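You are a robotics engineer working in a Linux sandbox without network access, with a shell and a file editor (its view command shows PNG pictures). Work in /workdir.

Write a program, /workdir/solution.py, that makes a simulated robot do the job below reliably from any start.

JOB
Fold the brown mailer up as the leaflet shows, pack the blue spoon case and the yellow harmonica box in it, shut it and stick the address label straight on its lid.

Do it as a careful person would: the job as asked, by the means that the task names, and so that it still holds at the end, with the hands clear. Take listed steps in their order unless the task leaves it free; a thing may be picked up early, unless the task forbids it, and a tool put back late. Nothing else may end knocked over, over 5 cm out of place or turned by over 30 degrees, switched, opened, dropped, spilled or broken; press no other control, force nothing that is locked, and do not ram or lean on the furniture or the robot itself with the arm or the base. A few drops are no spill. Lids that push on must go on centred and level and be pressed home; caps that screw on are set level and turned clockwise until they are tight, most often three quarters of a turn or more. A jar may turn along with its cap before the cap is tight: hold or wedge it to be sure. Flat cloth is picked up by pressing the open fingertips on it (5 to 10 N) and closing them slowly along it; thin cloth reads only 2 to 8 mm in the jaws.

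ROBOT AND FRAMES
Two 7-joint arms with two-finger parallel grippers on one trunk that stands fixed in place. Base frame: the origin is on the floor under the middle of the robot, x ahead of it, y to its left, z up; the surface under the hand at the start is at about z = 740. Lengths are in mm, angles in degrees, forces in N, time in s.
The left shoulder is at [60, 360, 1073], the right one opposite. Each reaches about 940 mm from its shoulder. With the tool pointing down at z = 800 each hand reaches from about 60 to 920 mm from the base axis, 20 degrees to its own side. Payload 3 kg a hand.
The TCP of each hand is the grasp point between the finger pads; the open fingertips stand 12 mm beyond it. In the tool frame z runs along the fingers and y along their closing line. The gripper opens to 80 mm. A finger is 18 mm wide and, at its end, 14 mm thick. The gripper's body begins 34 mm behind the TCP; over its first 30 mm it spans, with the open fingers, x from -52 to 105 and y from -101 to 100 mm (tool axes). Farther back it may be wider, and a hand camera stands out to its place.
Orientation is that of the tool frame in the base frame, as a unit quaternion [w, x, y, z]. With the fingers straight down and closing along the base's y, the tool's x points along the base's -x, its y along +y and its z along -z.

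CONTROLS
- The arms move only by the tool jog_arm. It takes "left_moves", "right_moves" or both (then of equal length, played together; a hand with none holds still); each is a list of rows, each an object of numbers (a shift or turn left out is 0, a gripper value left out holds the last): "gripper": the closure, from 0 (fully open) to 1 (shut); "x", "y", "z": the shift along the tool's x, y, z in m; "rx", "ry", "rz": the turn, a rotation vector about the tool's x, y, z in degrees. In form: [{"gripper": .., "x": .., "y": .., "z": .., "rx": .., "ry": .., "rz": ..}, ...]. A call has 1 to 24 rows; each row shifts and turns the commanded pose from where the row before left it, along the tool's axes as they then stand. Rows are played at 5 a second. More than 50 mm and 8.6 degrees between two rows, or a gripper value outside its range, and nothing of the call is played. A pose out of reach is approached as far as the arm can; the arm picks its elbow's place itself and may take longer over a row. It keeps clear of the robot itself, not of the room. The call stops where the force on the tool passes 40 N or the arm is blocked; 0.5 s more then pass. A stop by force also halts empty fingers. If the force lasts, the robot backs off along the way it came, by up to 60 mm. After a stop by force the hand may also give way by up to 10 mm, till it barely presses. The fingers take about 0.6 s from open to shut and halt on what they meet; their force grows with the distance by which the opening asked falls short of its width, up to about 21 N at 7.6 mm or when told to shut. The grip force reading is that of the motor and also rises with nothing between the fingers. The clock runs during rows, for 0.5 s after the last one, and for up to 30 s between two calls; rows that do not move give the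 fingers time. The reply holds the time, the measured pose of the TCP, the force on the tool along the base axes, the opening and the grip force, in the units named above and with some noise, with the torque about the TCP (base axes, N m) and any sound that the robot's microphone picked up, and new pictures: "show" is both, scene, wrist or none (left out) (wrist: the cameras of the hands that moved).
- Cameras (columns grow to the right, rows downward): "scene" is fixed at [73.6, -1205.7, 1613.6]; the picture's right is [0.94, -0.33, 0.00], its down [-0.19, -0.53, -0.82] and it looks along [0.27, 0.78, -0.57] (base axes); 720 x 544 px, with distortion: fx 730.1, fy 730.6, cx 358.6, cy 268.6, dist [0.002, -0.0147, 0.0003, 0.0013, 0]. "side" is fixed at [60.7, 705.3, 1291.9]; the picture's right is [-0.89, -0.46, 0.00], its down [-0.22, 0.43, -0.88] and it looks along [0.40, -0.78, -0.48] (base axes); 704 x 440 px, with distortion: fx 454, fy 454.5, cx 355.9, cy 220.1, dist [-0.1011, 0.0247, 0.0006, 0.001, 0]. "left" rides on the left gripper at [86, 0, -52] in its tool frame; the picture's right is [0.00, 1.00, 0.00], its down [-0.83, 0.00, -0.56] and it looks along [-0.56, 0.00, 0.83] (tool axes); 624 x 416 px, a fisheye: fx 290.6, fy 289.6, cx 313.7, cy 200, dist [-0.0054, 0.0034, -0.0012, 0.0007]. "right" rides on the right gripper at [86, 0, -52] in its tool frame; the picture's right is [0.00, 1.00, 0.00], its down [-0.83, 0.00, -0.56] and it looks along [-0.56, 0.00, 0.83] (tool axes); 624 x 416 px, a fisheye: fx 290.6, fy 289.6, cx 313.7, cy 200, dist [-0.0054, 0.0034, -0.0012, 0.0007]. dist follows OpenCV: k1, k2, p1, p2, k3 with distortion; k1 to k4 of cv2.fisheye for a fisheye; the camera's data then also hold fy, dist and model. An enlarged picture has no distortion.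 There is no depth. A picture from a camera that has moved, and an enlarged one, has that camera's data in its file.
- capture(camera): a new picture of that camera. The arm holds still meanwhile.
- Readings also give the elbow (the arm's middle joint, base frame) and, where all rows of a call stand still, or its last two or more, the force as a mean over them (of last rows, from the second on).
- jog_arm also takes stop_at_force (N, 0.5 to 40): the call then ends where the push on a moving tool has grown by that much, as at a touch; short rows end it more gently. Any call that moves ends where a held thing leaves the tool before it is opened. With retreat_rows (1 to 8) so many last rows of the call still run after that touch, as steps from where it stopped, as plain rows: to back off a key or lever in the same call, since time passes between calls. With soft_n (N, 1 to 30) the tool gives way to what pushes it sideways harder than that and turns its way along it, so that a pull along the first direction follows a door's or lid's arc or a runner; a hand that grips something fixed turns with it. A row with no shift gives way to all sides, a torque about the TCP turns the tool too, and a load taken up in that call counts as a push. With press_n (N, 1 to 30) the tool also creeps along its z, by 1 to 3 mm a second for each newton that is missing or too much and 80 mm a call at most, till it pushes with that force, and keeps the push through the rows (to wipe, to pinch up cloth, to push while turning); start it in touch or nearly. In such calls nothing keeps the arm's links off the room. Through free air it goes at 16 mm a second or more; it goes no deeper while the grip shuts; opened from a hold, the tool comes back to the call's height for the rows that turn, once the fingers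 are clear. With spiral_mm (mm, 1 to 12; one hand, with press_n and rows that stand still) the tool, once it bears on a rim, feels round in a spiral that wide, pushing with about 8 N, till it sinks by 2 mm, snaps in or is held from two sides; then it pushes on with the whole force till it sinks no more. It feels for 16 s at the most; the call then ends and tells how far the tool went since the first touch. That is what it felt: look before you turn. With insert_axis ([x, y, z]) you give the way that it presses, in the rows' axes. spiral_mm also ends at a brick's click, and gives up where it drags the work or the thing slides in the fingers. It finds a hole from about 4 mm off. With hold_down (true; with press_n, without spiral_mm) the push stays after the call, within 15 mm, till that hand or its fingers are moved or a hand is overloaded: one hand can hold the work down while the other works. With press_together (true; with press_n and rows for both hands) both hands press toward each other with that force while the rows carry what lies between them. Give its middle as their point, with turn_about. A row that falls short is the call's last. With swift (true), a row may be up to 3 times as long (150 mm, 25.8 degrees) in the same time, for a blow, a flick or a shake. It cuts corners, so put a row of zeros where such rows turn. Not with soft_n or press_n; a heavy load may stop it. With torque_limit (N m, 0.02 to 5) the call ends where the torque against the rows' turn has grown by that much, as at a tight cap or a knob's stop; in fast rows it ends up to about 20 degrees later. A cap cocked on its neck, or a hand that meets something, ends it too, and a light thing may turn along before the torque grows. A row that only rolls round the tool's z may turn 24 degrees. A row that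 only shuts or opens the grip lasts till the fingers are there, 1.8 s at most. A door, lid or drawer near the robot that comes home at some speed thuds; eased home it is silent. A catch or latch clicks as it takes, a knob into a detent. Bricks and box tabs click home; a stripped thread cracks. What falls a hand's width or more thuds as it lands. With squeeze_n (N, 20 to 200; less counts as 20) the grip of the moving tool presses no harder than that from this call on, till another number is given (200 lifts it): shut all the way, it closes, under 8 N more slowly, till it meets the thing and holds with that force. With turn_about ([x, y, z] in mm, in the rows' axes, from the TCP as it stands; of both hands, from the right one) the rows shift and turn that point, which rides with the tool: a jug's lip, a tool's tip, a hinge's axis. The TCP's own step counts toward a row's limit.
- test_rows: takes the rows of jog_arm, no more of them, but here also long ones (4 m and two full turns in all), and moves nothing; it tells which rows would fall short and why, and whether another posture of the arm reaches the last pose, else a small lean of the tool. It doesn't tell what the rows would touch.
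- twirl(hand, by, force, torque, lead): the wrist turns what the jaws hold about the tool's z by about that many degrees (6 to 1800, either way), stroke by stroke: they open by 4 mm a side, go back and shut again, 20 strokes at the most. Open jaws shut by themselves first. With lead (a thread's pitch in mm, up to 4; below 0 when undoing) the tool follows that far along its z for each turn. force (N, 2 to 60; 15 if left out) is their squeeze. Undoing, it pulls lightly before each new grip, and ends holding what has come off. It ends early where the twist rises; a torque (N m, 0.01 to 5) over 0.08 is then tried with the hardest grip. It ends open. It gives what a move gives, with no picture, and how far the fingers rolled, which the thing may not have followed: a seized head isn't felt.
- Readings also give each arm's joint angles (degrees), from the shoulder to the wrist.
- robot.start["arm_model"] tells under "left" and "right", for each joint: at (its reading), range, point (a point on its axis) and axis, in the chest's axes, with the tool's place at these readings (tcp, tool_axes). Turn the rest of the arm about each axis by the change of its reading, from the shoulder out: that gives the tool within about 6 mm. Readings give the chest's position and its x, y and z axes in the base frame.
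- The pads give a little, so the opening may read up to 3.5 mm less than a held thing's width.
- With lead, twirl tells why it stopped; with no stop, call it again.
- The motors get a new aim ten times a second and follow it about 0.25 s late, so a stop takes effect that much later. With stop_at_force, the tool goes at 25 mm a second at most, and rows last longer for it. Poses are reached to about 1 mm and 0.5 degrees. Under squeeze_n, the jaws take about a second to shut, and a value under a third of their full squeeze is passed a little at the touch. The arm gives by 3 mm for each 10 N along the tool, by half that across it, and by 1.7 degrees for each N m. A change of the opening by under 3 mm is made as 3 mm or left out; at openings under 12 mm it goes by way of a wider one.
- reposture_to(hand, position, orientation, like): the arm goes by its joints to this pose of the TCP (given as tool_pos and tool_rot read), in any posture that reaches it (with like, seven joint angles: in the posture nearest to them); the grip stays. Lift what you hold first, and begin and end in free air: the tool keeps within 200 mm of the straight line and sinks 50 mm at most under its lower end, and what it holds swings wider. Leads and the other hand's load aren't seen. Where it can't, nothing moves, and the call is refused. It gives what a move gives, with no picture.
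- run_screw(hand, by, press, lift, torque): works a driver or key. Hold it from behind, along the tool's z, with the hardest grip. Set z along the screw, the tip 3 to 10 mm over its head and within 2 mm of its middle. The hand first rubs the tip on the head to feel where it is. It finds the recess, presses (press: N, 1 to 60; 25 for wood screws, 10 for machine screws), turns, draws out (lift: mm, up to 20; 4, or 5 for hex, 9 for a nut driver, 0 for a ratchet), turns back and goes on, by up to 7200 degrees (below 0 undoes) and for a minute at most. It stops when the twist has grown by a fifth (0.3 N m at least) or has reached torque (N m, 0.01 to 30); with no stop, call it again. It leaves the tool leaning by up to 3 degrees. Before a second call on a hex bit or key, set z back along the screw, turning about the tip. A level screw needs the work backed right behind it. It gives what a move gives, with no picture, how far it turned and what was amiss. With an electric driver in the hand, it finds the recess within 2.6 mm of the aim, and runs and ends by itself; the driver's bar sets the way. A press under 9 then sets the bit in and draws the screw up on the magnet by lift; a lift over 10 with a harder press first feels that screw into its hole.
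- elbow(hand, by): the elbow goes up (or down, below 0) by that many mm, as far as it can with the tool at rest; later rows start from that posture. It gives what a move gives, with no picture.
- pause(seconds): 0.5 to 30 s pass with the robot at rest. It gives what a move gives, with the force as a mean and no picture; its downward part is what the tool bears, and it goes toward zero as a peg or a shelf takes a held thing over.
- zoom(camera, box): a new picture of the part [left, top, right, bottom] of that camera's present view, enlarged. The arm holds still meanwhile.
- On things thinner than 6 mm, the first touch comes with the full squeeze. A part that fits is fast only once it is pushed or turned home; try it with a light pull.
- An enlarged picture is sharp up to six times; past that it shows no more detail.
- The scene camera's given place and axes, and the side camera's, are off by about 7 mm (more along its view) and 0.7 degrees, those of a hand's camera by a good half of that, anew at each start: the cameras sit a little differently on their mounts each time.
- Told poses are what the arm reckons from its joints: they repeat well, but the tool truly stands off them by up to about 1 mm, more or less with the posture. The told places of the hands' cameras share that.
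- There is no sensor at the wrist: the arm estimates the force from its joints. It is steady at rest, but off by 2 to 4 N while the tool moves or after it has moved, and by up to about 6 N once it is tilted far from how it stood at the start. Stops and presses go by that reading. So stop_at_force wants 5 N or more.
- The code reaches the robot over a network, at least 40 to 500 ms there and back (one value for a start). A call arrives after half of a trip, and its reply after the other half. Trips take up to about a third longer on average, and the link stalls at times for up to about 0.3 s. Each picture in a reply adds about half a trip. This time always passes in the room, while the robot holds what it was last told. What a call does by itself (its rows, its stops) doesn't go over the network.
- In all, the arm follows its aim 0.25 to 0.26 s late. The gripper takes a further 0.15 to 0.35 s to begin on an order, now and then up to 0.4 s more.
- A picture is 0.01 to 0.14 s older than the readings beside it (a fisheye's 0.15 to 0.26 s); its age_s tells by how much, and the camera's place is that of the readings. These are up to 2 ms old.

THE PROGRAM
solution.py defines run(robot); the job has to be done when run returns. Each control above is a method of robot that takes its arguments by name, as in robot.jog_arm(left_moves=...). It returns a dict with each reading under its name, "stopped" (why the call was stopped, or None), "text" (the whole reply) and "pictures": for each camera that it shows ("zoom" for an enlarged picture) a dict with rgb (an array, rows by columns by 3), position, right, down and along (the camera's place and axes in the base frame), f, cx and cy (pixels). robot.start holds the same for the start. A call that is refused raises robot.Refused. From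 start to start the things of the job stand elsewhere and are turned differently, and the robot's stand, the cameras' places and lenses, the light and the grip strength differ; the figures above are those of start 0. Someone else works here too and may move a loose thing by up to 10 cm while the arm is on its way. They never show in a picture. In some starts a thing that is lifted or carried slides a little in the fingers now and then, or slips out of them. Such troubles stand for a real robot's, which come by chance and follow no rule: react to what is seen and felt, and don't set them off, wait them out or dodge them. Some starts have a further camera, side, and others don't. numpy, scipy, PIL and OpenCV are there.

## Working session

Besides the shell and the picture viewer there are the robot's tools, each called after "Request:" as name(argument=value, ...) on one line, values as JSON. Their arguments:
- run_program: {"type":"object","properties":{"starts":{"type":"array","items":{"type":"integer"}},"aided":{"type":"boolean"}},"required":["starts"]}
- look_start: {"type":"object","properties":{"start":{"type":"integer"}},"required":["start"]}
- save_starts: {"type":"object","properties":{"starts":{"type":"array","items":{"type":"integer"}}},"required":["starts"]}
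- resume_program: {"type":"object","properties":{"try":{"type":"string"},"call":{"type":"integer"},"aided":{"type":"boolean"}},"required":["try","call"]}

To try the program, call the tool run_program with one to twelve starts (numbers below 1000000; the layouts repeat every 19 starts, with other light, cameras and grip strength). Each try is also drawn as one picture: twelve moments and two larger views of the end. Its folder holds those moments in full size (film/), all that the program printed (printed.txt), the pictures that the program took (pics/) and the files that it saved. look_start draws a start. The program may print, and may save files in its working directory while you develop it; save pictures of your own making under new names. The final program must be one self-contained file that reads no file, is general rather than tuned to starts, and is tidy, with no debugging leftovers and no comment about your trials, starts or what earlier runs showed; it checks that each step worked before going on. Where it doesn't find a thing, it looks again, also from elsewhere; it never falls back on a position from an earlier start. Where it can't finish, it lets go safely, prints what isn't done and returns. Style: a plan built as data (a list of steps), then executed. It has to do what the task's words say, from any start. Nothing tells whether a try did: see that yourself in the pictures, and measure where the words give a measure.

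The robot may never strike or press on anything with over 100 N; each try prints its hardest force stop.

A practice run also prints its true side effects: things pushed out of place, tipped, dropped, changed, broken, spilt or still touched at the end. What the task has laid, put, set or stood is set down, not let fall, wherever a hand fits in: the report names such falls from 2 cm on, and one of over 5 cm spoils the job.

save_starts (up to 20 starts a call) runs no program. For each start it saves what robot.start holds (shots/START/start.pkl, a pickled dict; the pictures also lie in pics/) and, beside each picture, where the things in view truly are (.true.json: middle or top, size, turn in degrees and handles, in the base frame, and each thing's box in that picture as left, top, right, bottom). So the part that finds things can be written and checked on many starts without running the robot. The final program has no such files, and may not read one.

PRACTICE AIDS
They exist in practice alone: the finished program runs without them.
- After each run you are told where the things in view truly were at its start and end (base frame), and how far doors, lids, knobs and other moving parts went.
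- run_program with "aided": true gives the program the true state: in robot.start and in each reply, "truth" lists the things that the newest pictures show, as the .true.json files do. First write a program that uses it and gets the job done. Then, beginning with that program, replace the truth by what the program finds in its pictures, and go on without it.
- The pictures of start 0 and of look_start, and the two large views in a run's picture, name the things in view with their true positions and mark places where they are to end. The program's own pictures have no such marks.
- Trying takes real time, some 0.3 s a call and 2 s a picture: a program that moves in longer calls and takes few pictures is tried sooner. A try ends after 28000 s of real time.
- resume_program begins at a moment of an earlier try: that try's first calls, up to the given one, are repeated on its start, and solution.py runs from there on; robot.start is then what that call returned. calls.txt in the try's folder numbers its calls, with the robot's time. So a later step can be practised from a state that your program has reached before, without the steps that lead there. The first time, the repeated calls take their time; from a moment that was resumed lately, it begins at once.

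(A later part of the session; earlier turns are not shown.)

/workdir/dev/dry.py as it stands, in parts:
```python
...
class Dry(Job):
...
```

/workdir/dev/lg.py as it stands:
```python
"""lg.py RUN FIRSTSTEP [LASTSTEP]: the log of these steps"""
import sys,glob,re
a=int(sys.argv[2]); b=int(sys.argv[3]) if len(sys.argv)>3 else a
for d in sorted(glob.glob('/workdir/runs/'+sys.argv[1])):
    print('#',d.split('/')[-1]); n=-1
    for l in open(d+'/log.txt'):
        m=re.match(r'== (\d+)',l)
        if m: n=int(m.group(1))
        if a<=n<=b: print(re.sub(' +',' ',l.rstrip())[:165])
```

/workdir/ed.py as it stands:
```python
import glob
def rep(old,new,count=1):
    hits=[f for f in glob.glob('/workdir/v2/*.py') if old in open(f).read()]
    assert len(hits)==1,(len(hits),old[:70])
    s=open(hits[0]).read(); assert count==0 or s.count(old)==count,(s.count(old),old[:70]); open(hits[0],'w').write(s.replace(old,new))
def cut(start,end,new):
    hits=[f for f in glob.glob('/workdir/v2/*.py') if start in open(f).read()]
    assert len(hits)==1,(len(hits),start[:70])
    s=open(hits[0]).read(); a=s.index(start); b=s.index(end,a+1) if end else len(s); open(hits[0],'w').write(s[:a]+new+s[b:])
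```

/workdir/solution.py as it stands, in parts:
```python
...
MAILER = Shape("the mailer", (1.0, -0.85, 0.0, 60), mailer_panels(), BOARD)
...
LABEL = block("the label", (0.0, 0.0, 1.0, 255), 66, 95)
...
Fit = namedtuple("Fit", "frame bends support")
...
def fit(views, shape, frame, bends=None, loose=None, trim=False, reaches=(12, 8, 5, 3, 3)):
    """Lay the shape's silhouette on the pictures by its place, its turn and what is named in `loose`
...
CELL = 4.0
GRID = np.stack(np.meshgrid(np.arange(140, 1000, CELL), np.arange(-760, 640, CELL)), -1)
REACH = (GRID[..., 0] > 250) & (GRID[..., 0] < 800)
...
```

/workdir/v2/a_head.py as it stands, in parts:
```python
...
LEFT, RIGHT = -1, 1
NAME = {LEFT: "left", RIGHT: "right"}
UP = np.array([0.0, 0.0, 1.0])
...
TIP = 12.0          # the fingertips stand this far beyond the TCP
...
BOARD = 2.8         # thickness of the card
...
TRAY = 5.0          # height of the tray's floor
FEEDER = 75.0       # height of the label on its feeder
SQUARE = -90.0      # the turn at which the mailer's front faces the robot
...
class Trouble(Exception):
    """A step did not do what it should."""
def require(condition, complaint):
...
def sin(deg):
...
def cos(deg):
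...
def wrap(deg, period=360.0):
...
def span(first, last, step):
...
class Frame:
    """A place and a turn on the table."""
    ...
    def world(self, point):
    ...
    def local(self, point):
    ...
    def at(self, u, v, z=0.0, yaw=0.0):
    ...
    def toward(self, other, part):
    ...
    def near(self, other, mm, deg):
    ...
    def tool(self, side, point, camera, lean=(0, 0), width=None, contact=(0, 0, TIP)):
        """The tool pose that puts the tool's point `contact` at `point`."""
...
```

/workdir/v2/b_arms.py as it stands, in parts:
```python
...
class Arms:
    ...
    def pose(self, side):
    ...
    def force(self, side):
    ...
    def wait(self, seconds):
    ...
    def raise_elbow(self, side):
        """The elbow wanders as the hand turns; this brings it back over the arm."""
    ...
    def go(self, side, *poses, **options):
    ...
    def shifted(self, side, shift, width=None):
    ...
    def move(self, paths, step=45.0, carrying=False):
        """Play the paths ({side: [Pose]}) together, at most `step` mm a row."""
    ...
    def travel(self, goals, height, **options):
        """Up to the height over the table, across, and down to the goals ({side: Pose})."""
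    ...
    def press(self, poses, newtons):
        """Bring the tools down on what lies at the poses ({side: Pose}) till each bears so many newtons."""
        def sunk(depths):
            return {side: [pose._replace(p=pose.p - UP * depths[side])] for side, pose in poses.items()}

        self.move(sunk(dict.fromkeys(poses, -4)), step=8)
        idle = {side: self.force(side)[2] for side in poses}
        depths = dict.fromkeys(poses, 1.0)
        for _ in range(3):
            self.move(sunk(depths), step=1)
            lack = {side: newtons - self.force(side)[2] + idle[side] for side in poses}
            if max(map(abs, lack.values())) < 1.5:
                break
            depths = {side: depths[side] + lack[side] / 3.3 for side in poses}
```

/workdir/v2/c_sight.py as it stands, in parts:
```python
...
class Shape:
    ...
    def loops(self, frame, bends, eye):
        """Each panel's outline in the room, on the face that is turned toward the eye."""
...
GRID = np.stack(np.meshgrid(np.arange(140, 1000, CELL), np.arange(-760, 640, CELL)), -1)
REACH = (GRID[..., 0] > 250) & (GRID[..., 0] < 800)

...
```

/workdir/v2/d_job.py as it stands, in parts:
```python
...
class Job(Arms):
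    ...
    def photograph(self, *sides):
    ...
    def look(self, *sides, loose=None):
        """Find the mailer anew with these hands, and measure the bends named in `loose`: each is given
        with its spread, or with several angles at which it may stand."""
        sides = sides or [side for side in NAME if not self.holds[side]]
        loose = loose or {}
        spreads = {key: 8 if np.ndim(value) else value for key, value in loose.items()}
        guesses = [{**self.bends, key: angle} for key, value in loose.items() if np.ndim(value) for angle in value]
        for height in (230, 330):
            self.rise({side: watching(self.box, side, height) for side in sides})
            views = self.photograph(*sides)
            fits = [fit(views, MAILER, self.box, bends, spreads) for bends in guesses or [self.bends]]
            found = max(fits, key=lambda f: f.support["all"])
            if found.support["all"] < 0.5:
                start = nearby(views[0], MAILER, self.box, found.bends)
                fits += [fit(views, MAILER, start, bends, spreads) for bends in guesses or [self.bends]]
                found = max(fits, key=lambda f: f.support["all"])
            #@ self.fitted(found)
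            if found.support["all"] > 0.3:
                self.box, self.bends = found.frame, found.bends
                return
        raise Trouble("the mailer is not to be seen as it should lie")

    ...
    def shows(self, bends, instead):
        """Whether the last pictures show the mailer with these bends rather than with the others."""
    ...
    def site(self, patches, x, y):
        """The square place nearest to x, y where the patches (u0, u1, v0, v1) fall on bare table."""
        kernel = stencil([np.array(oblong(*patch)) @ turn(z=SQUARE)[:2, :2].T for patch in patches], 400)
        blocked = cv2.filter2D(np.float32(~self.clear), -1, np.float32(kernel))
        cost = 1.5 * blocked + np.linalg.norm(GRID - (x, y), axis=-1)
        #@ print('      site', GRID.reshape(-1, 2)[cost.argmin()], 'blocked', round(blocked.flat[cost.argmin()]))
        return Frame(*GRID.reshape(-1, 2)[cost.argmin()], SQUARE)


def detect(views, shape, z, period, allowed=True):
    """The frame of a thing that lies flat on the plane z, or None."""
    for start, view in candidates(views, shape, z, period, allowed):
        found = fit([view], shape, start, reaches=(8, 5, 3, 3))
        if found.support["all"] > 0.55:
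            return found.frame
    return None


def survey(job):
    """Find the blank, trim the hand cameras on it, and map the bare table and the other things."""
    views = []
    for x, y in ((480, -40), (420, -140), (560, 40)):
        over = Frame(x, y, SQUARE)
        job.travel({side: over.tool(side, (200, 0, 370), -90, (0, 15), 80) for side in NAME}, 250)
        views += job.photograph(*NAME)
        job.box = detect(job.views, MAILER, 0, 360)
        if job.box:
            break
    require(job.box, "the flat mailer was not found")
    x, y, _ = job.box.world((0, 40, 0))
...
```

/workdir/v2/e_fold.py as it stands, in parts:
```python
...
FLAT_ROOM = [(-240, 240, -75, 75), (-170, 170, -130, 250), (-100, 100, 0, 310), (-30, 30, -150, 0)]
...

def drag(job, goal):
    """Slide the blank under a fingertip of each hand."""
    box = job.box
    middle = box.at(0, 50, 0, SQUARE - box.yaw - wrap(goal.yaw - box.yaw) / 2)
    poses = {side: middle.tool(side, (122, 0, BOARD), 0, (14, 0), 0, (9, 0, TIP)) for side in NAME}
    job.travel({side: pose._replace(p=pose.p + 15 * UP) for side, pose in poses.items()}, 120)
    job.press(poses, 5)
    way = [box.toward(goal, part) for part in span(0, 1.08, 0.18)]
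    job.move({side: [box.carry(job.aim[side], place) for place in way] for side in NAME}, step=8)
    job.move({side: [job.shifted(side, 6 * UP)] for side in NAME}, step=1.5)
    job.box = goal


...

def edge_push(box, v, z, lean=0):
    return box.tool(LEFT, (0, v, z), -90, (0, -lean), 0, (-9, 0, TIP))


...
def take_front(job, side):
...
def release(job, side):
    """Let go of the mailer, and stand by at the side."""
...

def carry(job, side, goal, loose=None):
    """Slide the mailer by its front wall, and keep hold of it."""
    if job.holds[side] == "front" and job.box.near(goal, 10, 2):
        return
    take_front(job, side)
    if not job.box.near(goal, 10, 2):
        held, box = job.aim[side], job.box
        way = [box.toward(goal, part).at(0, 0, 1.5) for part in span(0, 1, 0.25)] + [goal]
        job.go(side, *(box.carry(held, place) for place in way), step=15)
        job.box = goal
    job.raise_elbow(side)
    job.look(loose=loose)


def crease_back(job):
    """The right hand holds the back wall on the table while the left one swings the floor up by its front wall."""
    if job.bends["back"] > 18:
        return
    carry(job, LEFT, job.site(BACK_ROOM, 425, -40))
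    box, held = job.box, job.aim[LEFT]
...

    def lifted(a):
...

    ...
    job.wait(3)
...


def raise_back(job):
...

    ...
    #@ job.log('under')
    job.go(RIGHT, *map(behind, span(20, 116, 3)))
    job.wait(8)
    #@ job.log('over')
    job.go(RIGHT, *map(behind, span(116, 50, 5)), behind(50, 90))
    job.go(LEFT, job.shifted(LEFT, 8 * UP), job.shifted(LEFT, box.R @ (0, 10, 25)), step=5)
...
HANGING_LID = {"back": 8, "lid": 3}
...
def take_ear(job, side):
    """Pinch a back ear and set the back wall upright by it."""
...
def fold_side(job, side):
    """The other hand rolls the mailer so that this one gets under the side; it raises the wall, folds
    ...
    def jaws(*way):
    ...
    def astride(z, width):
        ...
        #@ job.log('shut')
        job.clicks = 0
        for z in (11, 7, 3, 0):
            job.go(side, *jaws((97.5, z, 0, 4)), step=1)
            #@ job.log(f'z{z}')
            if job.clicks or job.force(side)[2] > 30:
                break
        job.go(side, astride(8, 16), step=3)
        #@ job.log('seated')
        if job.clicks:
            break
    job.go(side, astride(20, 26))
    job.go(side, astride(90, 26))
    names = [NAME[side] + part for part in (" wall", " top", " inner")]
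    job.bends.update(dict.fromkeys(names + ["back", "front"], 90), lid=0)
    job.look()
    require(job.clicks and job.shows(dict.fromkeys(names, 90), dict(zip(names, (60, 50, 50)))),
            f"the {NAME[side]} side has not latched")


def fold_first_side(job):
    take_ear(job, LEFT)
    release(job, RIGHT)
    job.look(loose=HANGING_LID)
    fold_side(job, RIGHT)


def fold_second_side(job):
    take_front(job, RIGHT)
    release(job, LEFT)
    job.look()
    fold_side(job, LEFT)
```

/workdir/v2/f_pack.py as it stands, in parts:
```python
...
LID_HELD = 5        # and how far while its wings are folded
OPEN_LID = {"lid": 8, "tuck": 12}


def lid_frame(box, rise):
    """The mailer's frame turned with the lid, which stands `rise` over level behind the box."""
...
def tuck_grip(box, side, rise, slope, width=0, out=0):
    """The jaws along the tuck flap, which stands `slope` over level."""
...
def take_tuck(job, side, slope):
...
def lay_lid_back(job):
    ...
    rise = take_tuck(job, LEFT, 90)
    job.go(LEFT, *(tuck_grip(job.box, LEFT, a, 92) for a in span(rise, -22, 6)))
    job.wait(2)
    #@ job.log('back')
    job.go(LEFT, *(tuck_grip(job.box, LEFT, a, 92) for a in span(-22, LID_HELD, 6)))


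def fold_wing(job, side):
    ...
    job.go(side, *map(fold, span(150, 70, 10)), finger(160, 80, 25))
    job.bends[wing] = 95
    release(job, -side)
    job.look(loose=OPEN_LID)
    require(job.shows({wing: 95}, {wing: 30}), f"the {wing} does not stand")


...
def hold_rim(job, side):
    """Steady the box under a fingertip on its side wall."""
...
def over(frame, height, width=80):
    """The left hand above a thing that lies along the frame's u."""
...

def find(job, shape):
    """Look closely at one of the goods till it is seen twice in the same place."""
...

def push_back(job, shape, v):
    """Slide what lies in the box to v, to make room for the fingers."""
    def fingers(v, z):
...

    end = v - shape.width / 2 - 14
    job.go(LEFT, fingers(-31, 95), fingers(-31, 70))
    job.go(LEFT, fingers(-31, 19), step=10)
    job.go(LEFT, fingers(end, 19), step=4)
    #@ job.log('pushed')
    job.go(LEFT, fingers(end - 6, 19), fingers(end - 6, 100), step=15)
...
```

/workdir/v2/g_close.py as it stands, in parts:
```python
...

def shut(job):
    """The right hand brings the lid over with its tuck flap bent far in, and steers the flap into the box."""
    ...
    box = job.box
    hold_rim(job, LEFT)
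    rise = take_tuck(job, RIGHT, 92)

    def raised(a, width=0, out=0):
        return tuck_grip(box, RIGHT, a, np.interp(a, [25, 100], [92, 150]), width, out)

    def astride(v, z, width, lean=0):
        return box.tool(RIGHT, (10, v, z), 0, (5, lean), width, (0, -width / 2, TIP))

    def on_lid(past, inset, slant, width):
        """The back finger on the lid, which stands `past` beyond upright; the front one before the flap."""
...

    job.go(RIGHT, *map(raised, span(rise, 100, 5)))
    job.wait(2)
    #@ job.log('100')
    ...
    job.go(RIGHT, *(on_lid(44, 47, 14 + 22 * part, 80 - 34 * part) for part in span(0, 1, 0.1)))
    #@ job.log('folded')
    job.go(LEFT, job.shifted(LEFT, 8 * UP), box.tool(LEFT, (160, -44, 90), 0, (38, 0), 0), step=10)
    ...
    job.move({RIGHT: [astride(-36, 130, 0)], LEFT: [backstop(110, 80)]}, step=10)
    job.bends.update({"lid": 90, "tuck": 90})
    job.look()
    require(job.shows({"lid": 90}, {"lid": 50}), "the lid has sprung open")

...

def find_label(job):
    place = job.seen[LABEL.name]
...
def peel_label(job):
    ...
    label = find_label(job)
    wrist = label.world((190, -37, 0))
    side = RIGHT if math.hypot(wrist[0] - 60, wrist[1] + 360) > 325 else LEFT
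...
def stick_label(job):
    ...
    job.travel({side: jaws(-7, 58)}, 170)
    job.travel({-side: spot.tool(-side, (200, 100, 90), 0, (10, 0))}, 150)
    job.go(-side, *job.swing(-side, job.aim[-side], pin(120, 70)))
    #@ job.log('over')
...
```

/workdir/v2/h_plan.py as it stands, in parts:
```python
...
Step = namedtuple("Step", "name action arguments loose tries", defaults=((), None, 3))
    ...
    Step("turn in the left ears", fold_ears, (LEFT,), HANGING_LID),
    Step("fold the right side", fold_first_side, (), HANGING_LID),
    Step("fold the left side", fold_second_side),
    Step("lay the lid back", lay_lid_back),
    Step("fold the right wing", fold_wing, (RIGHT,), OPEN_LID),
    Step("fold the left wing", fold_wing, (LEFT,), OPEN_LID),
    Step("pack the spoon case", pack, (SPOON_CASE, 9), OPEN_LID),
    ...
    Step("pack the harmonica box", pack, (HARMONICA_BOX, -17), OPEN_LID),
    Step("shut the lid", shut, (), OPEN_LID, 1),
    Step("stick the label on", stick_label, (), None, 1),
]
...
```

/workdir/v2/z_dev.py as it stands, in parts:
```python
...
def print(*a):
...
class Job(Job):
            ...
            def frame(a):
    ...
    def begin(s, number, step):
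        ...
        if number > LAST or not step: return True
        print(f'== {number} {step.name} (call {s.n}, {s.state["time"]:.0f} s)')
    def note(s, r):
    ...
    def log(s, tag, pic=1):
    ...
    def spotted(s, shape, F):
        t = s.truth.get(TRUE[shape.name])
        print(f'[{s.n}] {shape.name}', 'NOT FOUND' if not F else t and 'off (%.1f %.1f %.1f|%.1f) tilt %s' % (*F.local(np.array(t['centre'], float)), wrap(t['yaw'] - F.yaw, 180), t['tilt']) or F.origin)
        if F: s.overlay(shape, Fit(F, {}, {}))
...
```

```bash
cd /workdir && python3 - <<'E'
exec(open('/workdir/ed.py').read())
# --- routes
rep('''        return Frame(*GRID.reshape(-1, 2)[cost.argmin()], SQUARE)
''','''        return Frame(*GRID.reshape(-1, 2)[cost.argmin()], SQUARE)

    def route(self, goal):
        """Frames on a way to the goal along which the mailer sweeps as little as may be but bare table."""
        points = self.box.local(np.concatenate(MAILER.loops(self.box, self.bends, 2000 * UP)))
        low = points[points[:, 2] < 40]
        blocked = cv2.dilate(np.uint8(~self.clear), np.ones((5, 5), np.uint8))

        def way(via):
            return [a.toward(b, part) for a, b in ((self.box, via), (via, goal)) for part in span(0, 1, 0.2)[1:]]

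        def cost(via):
            cells = (np.concatenate([frame.world(low) for frame in way(via)])[:, :2] - GRID[0, 0]) / CELL
            swept = np.ravel_multi_index(np.round(cells).astype(int).T[::-1], blocked.shape, mode="clip")
            legs = np.linalg.norm([via.origin - self.box.origin, via.origin - goal.origin], axis=1)
            return blocked.flat[np.unique(swept)].sum() + 0.4 * np.hypot(legs, 10).sum()

        shifts = span(-75, 75, 25)
        via = min((self.box.toward(goal, part).at(u, v) for part in (0.5, 0.2, 0.8) for u in shifts for v in shifts),
                  key=cost)
        #@ print('      via', self.box.origin[:2], round(self.box.yaw), via.origin[:2], goal.origin[:2], 'cost %.0f instead of %.0f' % (cost(via), cost(self.box.toward(goal, .5))))
        return way(via)
''')
cut('def drag(job, goal):','def edge_push(','''def drag(job, way):
    """Slide the blank along the frames, under a fingertip of each hand."""
    box = job.box
    middle = box.at(0, 50, 0, SQUARE - box.yaw - wrap(way[-1].yaw - box.yaw) / 2)
    poses = {side: middle.tool(side, (122, 0, BOARD), 0, (14, 0), 0, (9, 0, TIP)) for side in NAME}
    job.travel({side: pose._replace(p=pose.p + 15 * UP) for side, pose in poses.items()}, 120)
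    job.press(poses, 5)
    beyond = box.toward(way[-1], 1.06)
    job.move({side: [box.carry(job.aim[side], place) for place in [*way, beyond]] for side in NAME}, step=8)
    job.move({side: [job.shifted(side, 6 * UP)] for side in NAME}, step=1.5)
    job.box = way[-1]


def lay_square(job):
    site = job.site(FLAT_ROOM, 425, -40)
    for _ in range(6):
        job.look()
        if job.box.near(site, 12, 3):
            return
        drag(job, [place for place in job.route(site) if abs(wrap(place.yaw - job.box.yaw)) < 52])
    require(job.box.near(site, 30, 8), "the blank does not follow the fingertips")


''')
cut('def carry(job, side, goal, loose=None):','def crease_back(','''def carry(job, side, goal, loose=None):
    """Slide the mailer by its front wall, and keep hold of it."""
    take_front(job, side)
    if not job.box.near(goal, 10, 2):
        held, box = job.aim[side], job.box
        way = [place.at(0, 0, 1.5) for place in job.route(goal)] + [goal]
        job.go(side, *(box.carry(held, place) for place in way), step=20)
        job.box = goal
    job.raise_elbow(side)
    job.look(loose=loose)
    require(1.5 < job.pose(side).width < 6, "the front wall has slipped out of the jaws")


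''')
rep('span(20, 116, 3)','span(20, 112, 3)'); rep('span(116, 50, 5)','span(112, 50, 5)')
rep('''        guesses = [{**self.bends, key: angle} for key, value in loose.items() if np.ndim(value) for angle in value]
''','''        doubts = {key: value for key, value in loose.items() if np.ndim(value)}
        guesses = [{**self.bends, **dict(zip(doubts, angles))} for angles in zip(*doubts.values())]
''')
# --- sides
cut('''    for _ in range(3):
        job.go(side, *jaws((87, 19.5, 0, 18)), step=1.5)''','@@@' and '''def fold_first_side(job):''','''    job.clicks = 0
    for _ in range(3):
        job.go(side, *jaws((87, 19.5, 0, 18)), step=1.5)
        job.go(side, *jaws((97.5, 24, 2, 4)), step=1.5)
        #@ job.log('shut')
        require(7 < job.pose(side).width < 16, f"the {NAME[side]} wall is not in the jaws")
        for z in (11, 7, 3, 0):
            job.go(side, *jaws((97.5, z, 0, 4)), step=1)
            #@ job.log(f'z{z}', 0)
            if job.clicks or job.force(side)[2] > 30:
                break
        job.go(side, astride(17, 16))
        if job.clicks:
            break
    require(job.clicks, f"the tabs of the {NAME[side]} side do not click home")
    job.bends.update({NAME[side] + part: 90 for part in (" wall", " top", " inner")}, back=90, front=90, lid=0)
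    job.go(side, astride(9.5, 16), step=1.5)
    #@ job.log('seated')
    job.go(side, astride(20, 26))
    job.go(side, astride(90, 26))


''')
cut('def fold_first_side(job):',None,'''def fold_first_side(job):
    if job.bends["right wall"] < 90:
        take_front(job, RIGHT)
        take_ear(job, LEFT)
        release(job, RIGHT)
        job.look(loose={"back": 3})
        fold_side(job, RIGHT)
        job.look()


def fold_second_side(job):
    if job.bends["left wall"] < 90:
        take_front(job, RIGHT)
        release(job, LEFT)
        job.look()
        fold_side(job, LEFT)
''')
rep('''fold_first_side, (), HANGING_LID),''','''fold_first_side, (), {"back": (60, 75, 90)}),''')
# --- lid
rep('''OPEN_LID = {"lid": 8, "tuck": 12}
''','''OPEN_LID = {"lid": 8, "tuck": 12}
ANY_OPEN_LID = {"lid": (0, -20, -42, -65), "tuck": (0, 20, 42, 64)}
ANY_LID = {"lid": (-65, -35, -5, 25, 55, 90), "tuck": (64, 64, 70, 75, 80, 90)}
''')
rep('''for a in span(rise, -22, 6)))
''','''for a in span(rise, -22, 6)), carrying=True)
''')
rep('''for a in span(-22, LID_HELD, 6)))
''','''for a in span(-22, LID_HELD, 6)))
    require(1.5 < job.pose(LEFT).width < 6, "the tuck flap has slipped out of the jaws")
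''')
rep('''lay_lid_back),''','''lay_lid_back, (), ANY_OPEN_LID),''')
rep('''fold_wing, (RIGHT,), OPEN_LID),''','''fold_wing, (RIGHT,), ANY_OPEN_LID),''')
rep('''fold_wing, (LEFT,), OPEN_LID),''','''fold_wing, (LEFT,), ANY_OPEN_LID),''')
rep('''    job.bends[wing] = 95
    release(job, -side)
    job.look(loose=OPEN_LID)
    require(job.shows({wing: 95}, {wing: 30}), f"the {wing} does not stand")
''','''    job.bends[wing] = 95
    release(job, -side)
    job.look(loose=OPEN_LID)
    require(job.shows({wing: 95}, {wing: 30}), f"the {wing} does not stand")
''')
# --- finding and packing
rep('''def survey(job):''','''def find(job, shape, side, z, above):
    """Look at a thing from the pose `above` it till it is seen twice in the same place.
    Where it is missing, look over the table from high up."""
    lookouts = [Frame(x, -side * y, SQUARE).tool(side, (0, 0, 340), camera, width=80)
                for x, y, camera in ((480, 330, -90), (520, 120, -90), (520, 200, 180), (480, 480, -90), (500, -60, 0))]
    for _ in range(10):
        place = job.seen[shape.name]
        require(place or lookouts, f"{shape.name} was not found")
        job.travel({side: above(place) if place else lookouts.pop(0)}, z + 130)
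        found = job.seen[shape.name] = detect(job.photograph(side), shape, z, 180, REACH)
        #@ job.spotted(shape, found)
        if found and place and np.linalg.norm(found.origin - place.origin) < 25:
            return found
    raise Trouble(f"{shape.name} does not lie still")


def survey(job):''')
rep('''        if found.support["all"] > 0.55:
            return found.frame''','''        #@ print(f'      {shape.name} at', found.frame.origin, 'support %.2f' % found.support['all'])
        if found.support["all"] > 0.5:
            return found.frame''')
rep('''(GRID[..., 0] < 800)''','''(GRID[..., 0] < 720)''')
cut('def find(job, shape):','def push_back(','''def pick(job, shape):
    """Take one of the goods near its top, so that the hand will clear the box's rim; gives the pose of the grip."""
    for _ in range(3):
        place = find(job, shape, LEFT, TRAY, lambda place: over(place, 110))
        job.go(LEFT, over(place, shape.height + 20, shape.width + 22))
        close = fit(job.photograph(LEFT), shape, place, loose={"z": 3}, reaches=(12, 8, 5, 3))
        #@ print('      close support %.2f' % close.support['all'], place.local(close.frame.origin)); job.spotted(shape, close.frame)
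        if close.support["all"] > 0.15 and close.frame.near(place, 10, 6):
            break
    grip = over(place, shape.height - 12, shape.width + 22)
    job.go(LEFT, grip, step=12)
    job.grip(LEFT, 0)
    job.wait(0.5)
    #@ job.log('got', 0)
    require(has(job, shape), f"{shape.name} is not in the jaws")
    return grip


def has(job, shape):
    return abs(job.pose(LEFT).width - shape.width + 1) < 4


def pack(job, shape, v):
    """Set one of the goods down on the box's floor, at v."""
    if job.holds[RIGHT] != "rim":
        release(job, RIGHT)
    job.look(loose=OPEN_LID)
    hold_rim(job, RIGHT)
    grip = pick(job, shape)

    def inside(z, width=0):
        return job.box.tool(LEFT, (0, v, BOARD + shape.height - 12 + z), 0, width=width)

    try:
        job.go(LEFT, job.shifted(LEFT, 25 * UP), step=10, carrying=True)
        job.travel({LEFT: inside(75)}, 90, carrying=True)
        job.go(LEFT, inside(25), step=10, carrying=True)
        job.go(LEFT, inside(3), step=5, carrying=True)
        #@ job.log('down')
        require(has(job, shape), f"{shape.name} has slipped out of the jaws")
    except Trouble:
        if has(job, shape):
            job.travel({LEFT: grip._replace(width=0)}, 110, step=15)
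        raise
    job.grip(LEFT, shape.width + 5)
    job.go(LEFT, inside(20, None), step=8)
    job.go(LEFT, inside(85, None), step=15)
    #@ job.log('put'); job.spotted(shape, job.box)


''')
rep('''    end = v - shape.width / 2 - 14
    job.go(LEFT, fingers(-31, 95), fingers(-31, 70))
''','''    end = v - shape.width / 2 - 14
    hold_rim(job, RIGHT)
    job.travel({LEFT: fingers(-31, 80)}, 105)
    job.go(LEFT, fingers(-31, 70))
''')
E
grep -n "def split" -B3 -A10 v2/b_arms.py | head -5; python3 dev/lg.py 084_start40 15 16 | sed 's/ q[-0-9,]*//g' | cut -c1-150 | head -24; grep -h "free\|'100\| 100 \| 44 \|folded\|stop \| 75 \|sprung\|pressed" runs/08[12]*/printed.txt | sed 's/  */ /g; s/ q[-0-9,]*//g' | cut -c1-150 | tail -9
```

```text
107-    @staticmethod
108-    def swing(side, start, goal):
109-        """A straight path on which the wrist rolls the way that its last joint allows."""
110:        def split(R):
111-            axis = np.cross(-UP, R[:, 2])
# 084_start40
== 15 shut the lid (call 486, 945 s)
[494] look sup 0.46 moved(-0 -3|0.1) tuck~55 | box(1 3 1|0|0)
[503] tuck L(-102 -43 76)F(0 -1 8)w0 R(55 181 142)F(3 2 1)w2 box(1 2 1|0|0) tuck=70 ltop=57
[506] 100 L(-102 -43 76)F(-0 -0 8)w0 R(53 11 201)F(2 1 -1)w3 box(2 2 3|-1|1) lid=13 tuck=48
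[510] free L(-102 -43 76)F(1 1 6)w0 R(53 54 247)F(2 -2 -1)w60 box(1 2 1|0|0) lid=-16 tuck=55
[516] 44 L(-101 -44 76)F(3 -2 5)w0 R(14 -15 151)F(5 3 3)w80 box(14 -39 1|-21|0) lid=20 tuck=99 lbear=93 linne=85 ltop=36 lwing=99 lfear=94
 TEXT[517] stopped in row 11 (right hand): the force on the tool passed its limit at 47 N (the readings are from after the stop); the commanded pose i
shut the lid: stopped in row 11 (right hand): the force on the tool passed its limit at 47 N (the readings are from after the stop); the commanded pos
 at ['shut:1097', 'go:180', 'move:205']
[518] FAILED L(-102 -43 76)F(1 -2 1)w0 R(11 -10 155)F(1 2 12)w48 box(10 -26 1|-12|0) lid=24 tuck=116 back=89 lbear=101 linne=98 ltop=22 lwall=55 
Not done: shut the lid; stick the label on
[395] 100 L(-102 -42 77)F(-1 3 11)w0 R(52 11 202)F(2 -2 -0)w3 box(0 1 2|-1|0) tuck=50 lid=9
[399] free L(-101 -42 77)F(-1 2 11)w0 R(52 55 248)F(1 -0 1)w60 box(-1 2 1|0|0) tuck=56 lid=-19
[405] 44 L(-101 -42 77)F(-1 2 11)w0 R(12 -17 150)F(2 -0 2)w80 box(0 2 1|0|0) tuck=63 lid=43
[407] folded L(-101 -42 77)F(-0 2 11)w0 R(11 -11 135)F(3 -4 4)w47 box(-1 3 1|1|0) tuck=104 lid=47
[412] stop L(-10 85 46)F(1 7 1)w60 R(11 -23 121)F(0 -5 3)w47 box(-2 5 1|1|0) tuck=100 lid=56
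[414] 75 L(-11 84 46)F(1 7 1)w60 R(11 -37 86)F(-1 -7 2)w44 box(-3 5 1|1|0) tuck=108 lid=75
[417] sprung L(-10 82 45)F(-1 2 2)w60 R(12 -36 94)F(-0 -0 0)w0 box(-4 1 1|0|0) tuck=90 lid=90
[420] pressed L(-10 82 44)F(-1 2 2)w60 R(11 -36 72)F(-0 -2 3)w0 box(-4 1 1|0|0) 
The mailer is folded, packed, shut and labelled.
```

```bash
cd /workdir && python3 - <<'E'
exec(open('/workdir/ed.py').read())
cut('def shut(job):','''    def astride(v, z, width, lean=0):''','''def crease_tuck(job):
    """Bring the lid up by its tuck flap, and bend the flap well in on the way."""
    if job.bends["lid"] > -40:
        return
    release(job, RIGHT)
    job.look(loose=OPEN_LID)
    hold_rim(job, LEFT)
    rise = take_tuck(job, RIGHT, 92)

    def raised(a, width=0, out=0):
        return tuck_grip(job.box, RIGHT, a, np.interp(a, [25, 100], [92, 150]), width, out)

    job.go(RIGHT, *map(raised, span(rise, 100, 5)), carrying=True)
    job.wait(2)
    #@ job.log('100')
    job.go(RIGHT, *map(raised, span(100, 70, 5)))
    job.grip(RIGHT, 60)
    job.go(RIGHT, raised(70, 60, 50))
    job.holds[RIGHT] = None
    job.look(loose={"lid": (-65, -40, -18), "tuck": (64, 60, 55)})
    require(job.bends["lid"] > -40, "the lid has not come up")


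# The back finger's way with the lid: the lid's angle, the finger's distance from its edge, and its slant to it.
LID_WAY = [(-40, 15, 85), (-20, 15, 70), (0, 15, 50), (15, 22, 38), (30, 30, 25), (44, 47, 14), (54, 47, 14)]


def shut(job):
    """The right hand takes the lid and its tuck flap between its fingers, and steers the flap into the box;
    the left one steadies the box, and then backs it."""
    box = job.box

''')
cut('''    job.go(RIGHT, *map(raised, span(rise, 100, 5)))
''','''    #@ job.log('folded')''','''    hold_rim(job, LEFT)
    way = [entry for entry in LID_WAY[:-1] if entry[0] > job.bends["lid"] - 14] or LID_WAY[-1:]
    first, past = on_lid(*way[0], 80), way[-1][0]
    behind = first._replace(p=first.p + box.R @ (0, 35 * cos(way[0][0]), 35 * max(sin(way[0][0]), 0)))
    job.travel({RIGHT: behind._replace(p=behind.p - 48 * behind.R[:, 2])}, 235)
    job.go(RIGHT, behind, step=12)
    job.go(RIGHT, *(on_lid(*entry, 80) for entry in way), step=6)
    #@ job.log('44')
    job.go(RIGHT, *(on_lid(past, 47, 14 + 22 * part, 80 - 34 * part) for part in span(0, 1, 0.1)))
''')
rep('''    job.bends.update({"lid": 90, "tuck": 90})
    job.look()
    require(job.shows({"lid": 90}, {"lid": 50}), "the lid has sprung open")''','''    job.look(loose={"lid": (55, 90), "tuck": (80, 90)})
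    require(job.bends["lid"] > 82, "the lid has sprung open")
    job.bends.update({"lid": 90, "tuck": 90})''')
rep('''    Step("shut the lid", shut, (), OPEN_LID, 1),
    Step("stick the label on", stick_label, (), None, 1),''','''    Step("crease the tuck flap", crease_tuck, (), ANY_LID),
    Step("shut the lid", shut, (), ANY_LID),
    Step("stick the label on", stick_label, (), None, 1),''')
cut('def find_label(job):','''    wrist = label.world''','''def upright(label):
    """The label lies on its feeder with its top away from the robot."""
    return label.at(0, 0, 0, wrap(label.yaw - SQUARE, 180) + SQUARE - label.yaw)


def peel_label(job):
    """Take the label off its feeder; gives the hand that holds it."""
    label = upright(find(job, LABEL, RIGHT, FEEDER, lambda place: upright(place).tool(RIGHT, (0, 50, 125), -90, width=80)))
''')
rep('''    job.travel({-side: spot.tool(-side, (200, 100, 90), 0, (10, 0))}, 150)
''','''    job.travel({-side: spot.tool(-side, (130, 30, 110), 0, (10, 0), 80)}, 150)
    #@ job.photograph(-side); job.spotted(LABEL, spot.at(0, 0, 45))
    job.go(-side, spot.tool(-side, (200, 100, 90), 0, (10, 0)))
''')
rep('''        print(f'== {number} {step.name} (call {s.n}, {s.state["time"]:.0f} s)')''','''        print(f'== {number} {step.name} (call {s.n}, {s.state["time"]:.0f} s)', s.shoved())
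    def shoved(s):
        o = ''
        for k, t in s.truth.items():
            if any(w in k for w in ('tray', 'feeder', 'leaflet')):
                now = np.r_[t['centre'][:2], t['yaw']]; d = now - s.prev.setdefault('at ' + k, now)
                if np.abs(d).max() > 3: o += f' SHOVED {k} {d}'; s.prev['at ' + k] = now
        return o''')
rep('''print(f'[{s.n}] {shape.name}', 'NOT FOUND' if not F else t and 'off (%.1f %.1f %.1f|%.1f) tilt %s' % (*F.local(np.array(t['centre'], float)), wrap(t['yaw'] - F.yaw, 180), t['tilt'])''','''print(f'[{s.n}] {shape.name}', 'NOT FOUND' if not F else t and 'off (%.1f %.1f %.1f|%.1f) tilt %s' % (*F.local(np.array(t['centre'], float)), wrap(t['yaw'] - F.yaw, 180), t.get('tilt'))''')
E
cat dev/dry_extra.py; ./mk.py; sed -i 's/^    def site(s,patches,x,y).*/&\n    def route(s,goal): return [s.box.toward(goal,p) for p in (.25,.5,.75,1)]/' dev/dry.py; T=25 python3 dev/dry.py 2 17 1 2>&1 | tail -20
```

```text
find=lambda job,shape,*a:(job.travel({LEFT:over(job.seen[shape.name],110)},150),job.seen[shape.name])[1]
detect=lambda views,shape,*a:job.seen[shape.name]
    vector_fun = VectorFunction(
        fun_wrapped,
    ...<6 lines>...
        workers=workers
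    )
    self._update_fun()
    ~~~~~~~~~~~~~~~~^^
    self.f = self.fun_wrapped(xp_copy(self.x))
             ~~~~~~~~~~~~~~~~^^^^^^^^^^^^^^^^^
    return np.atleast_1d(self.fun(x))
                         ~~~~~~~~^^^
    return self.f(x, *self.args, **self.kwargs)
           ~~~~~~^^^^^^^^^^^^^^^^^^^^^^^^^^^^^^
  File "<string>", line 480, in <lambda>
  File "<string>", line 473, in misses
ValueError: need at least one array to concatenate
```

```bash
cd /workdir && cat > dev/dry_extra.py <<'E'
detect=lambda views,shape,*a:job.seen[shape.name]
fit=lambda views,shape,frame,*a,**k:Fit(frame,{},{'all':1})
_look=Dry.look
def look(s,*sides,loose=None):
    _look(s,*sides); s.bends.update({k:v[-1] for k,v in (loose or {}).items() if np.ndim(v)})
Dry.look=look
E
T=22 python3 dev/dry.py 2 17 1 2>&1 | tail -20 | cut -c1-150
```

```text
4 raise_back job.press({LEFT: hold}, 15) | -592 left [12.0, -96.0, 68.0, 173.0, 62.0, 103.0, -41.0]
7 fold_side job.go(side, *jaws((60, 52, 26, 55), (58, 38, 20,  | -2 hand10 hand10 [-8, -32, 6] [-8, 24, 17]
7 fold_side job.go(side, *jaws((80, 17, 0, 26)), step=2) | -4 hand10 hand10 [-8, -32, 6] [-13, 19, 20]
7 fold_side job.go(side, *jaws((87, 19.5, 0, 18)), step=1.5) | -3 hand10 hand10 [-8, -32, 6] [-13, 19, 20]
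7 fold_side job.go(side, *jaws((97.5, 24, 2, 4)), step=1.5) | 0 hand10 hand10 [-8, -32, 6] [-13, 19, 19]
7 fold_side job.go(side, *jaws((97.5, z, 0, 4)), step=1) | 3 hand10 hand10 [-8, -32, 6] [-12, 20, 19]
7 fold_side job.go(side, astride(17, 16)) | 2 hand10 hand10 [-8, -32, 6] [-13, 19, 19]
7 fold_side job.go(side, astride(9.5, 16), step=1.5) | 3 hand10 hand10 [-8, -32, 6] [-13, 19, 19]
7 fold_side job.go(side, astride(20, 26)) | 2 hand10 hand10 [-8, -32, 6] [-14, 19, 20]
7 fold_side job.go(side, astride(90, 26)) | 8 hand10 hand11 [-8, -32, 6] [-17, 16, 23]
10 fold_wing job.go(side, *map(fold, span(45, 160, 8))) | 20 fore1 fore1 [18, -7, 36] [-2, 7, 27]
16 shut job.go(LEFT, backstop(66, 42), step=5) | 9 fore1 l74 [15, 6, 79] [30, -11, 26]
16 shut job.go(RIGHT, *(on_lid(a, 47, 36, 43) for a in spa | 8 fore1 l74 [15, 6, 79] [30, -11, 27]
```

```bash
cd /workdir && ./mk.py
```

```text
(no output)
```

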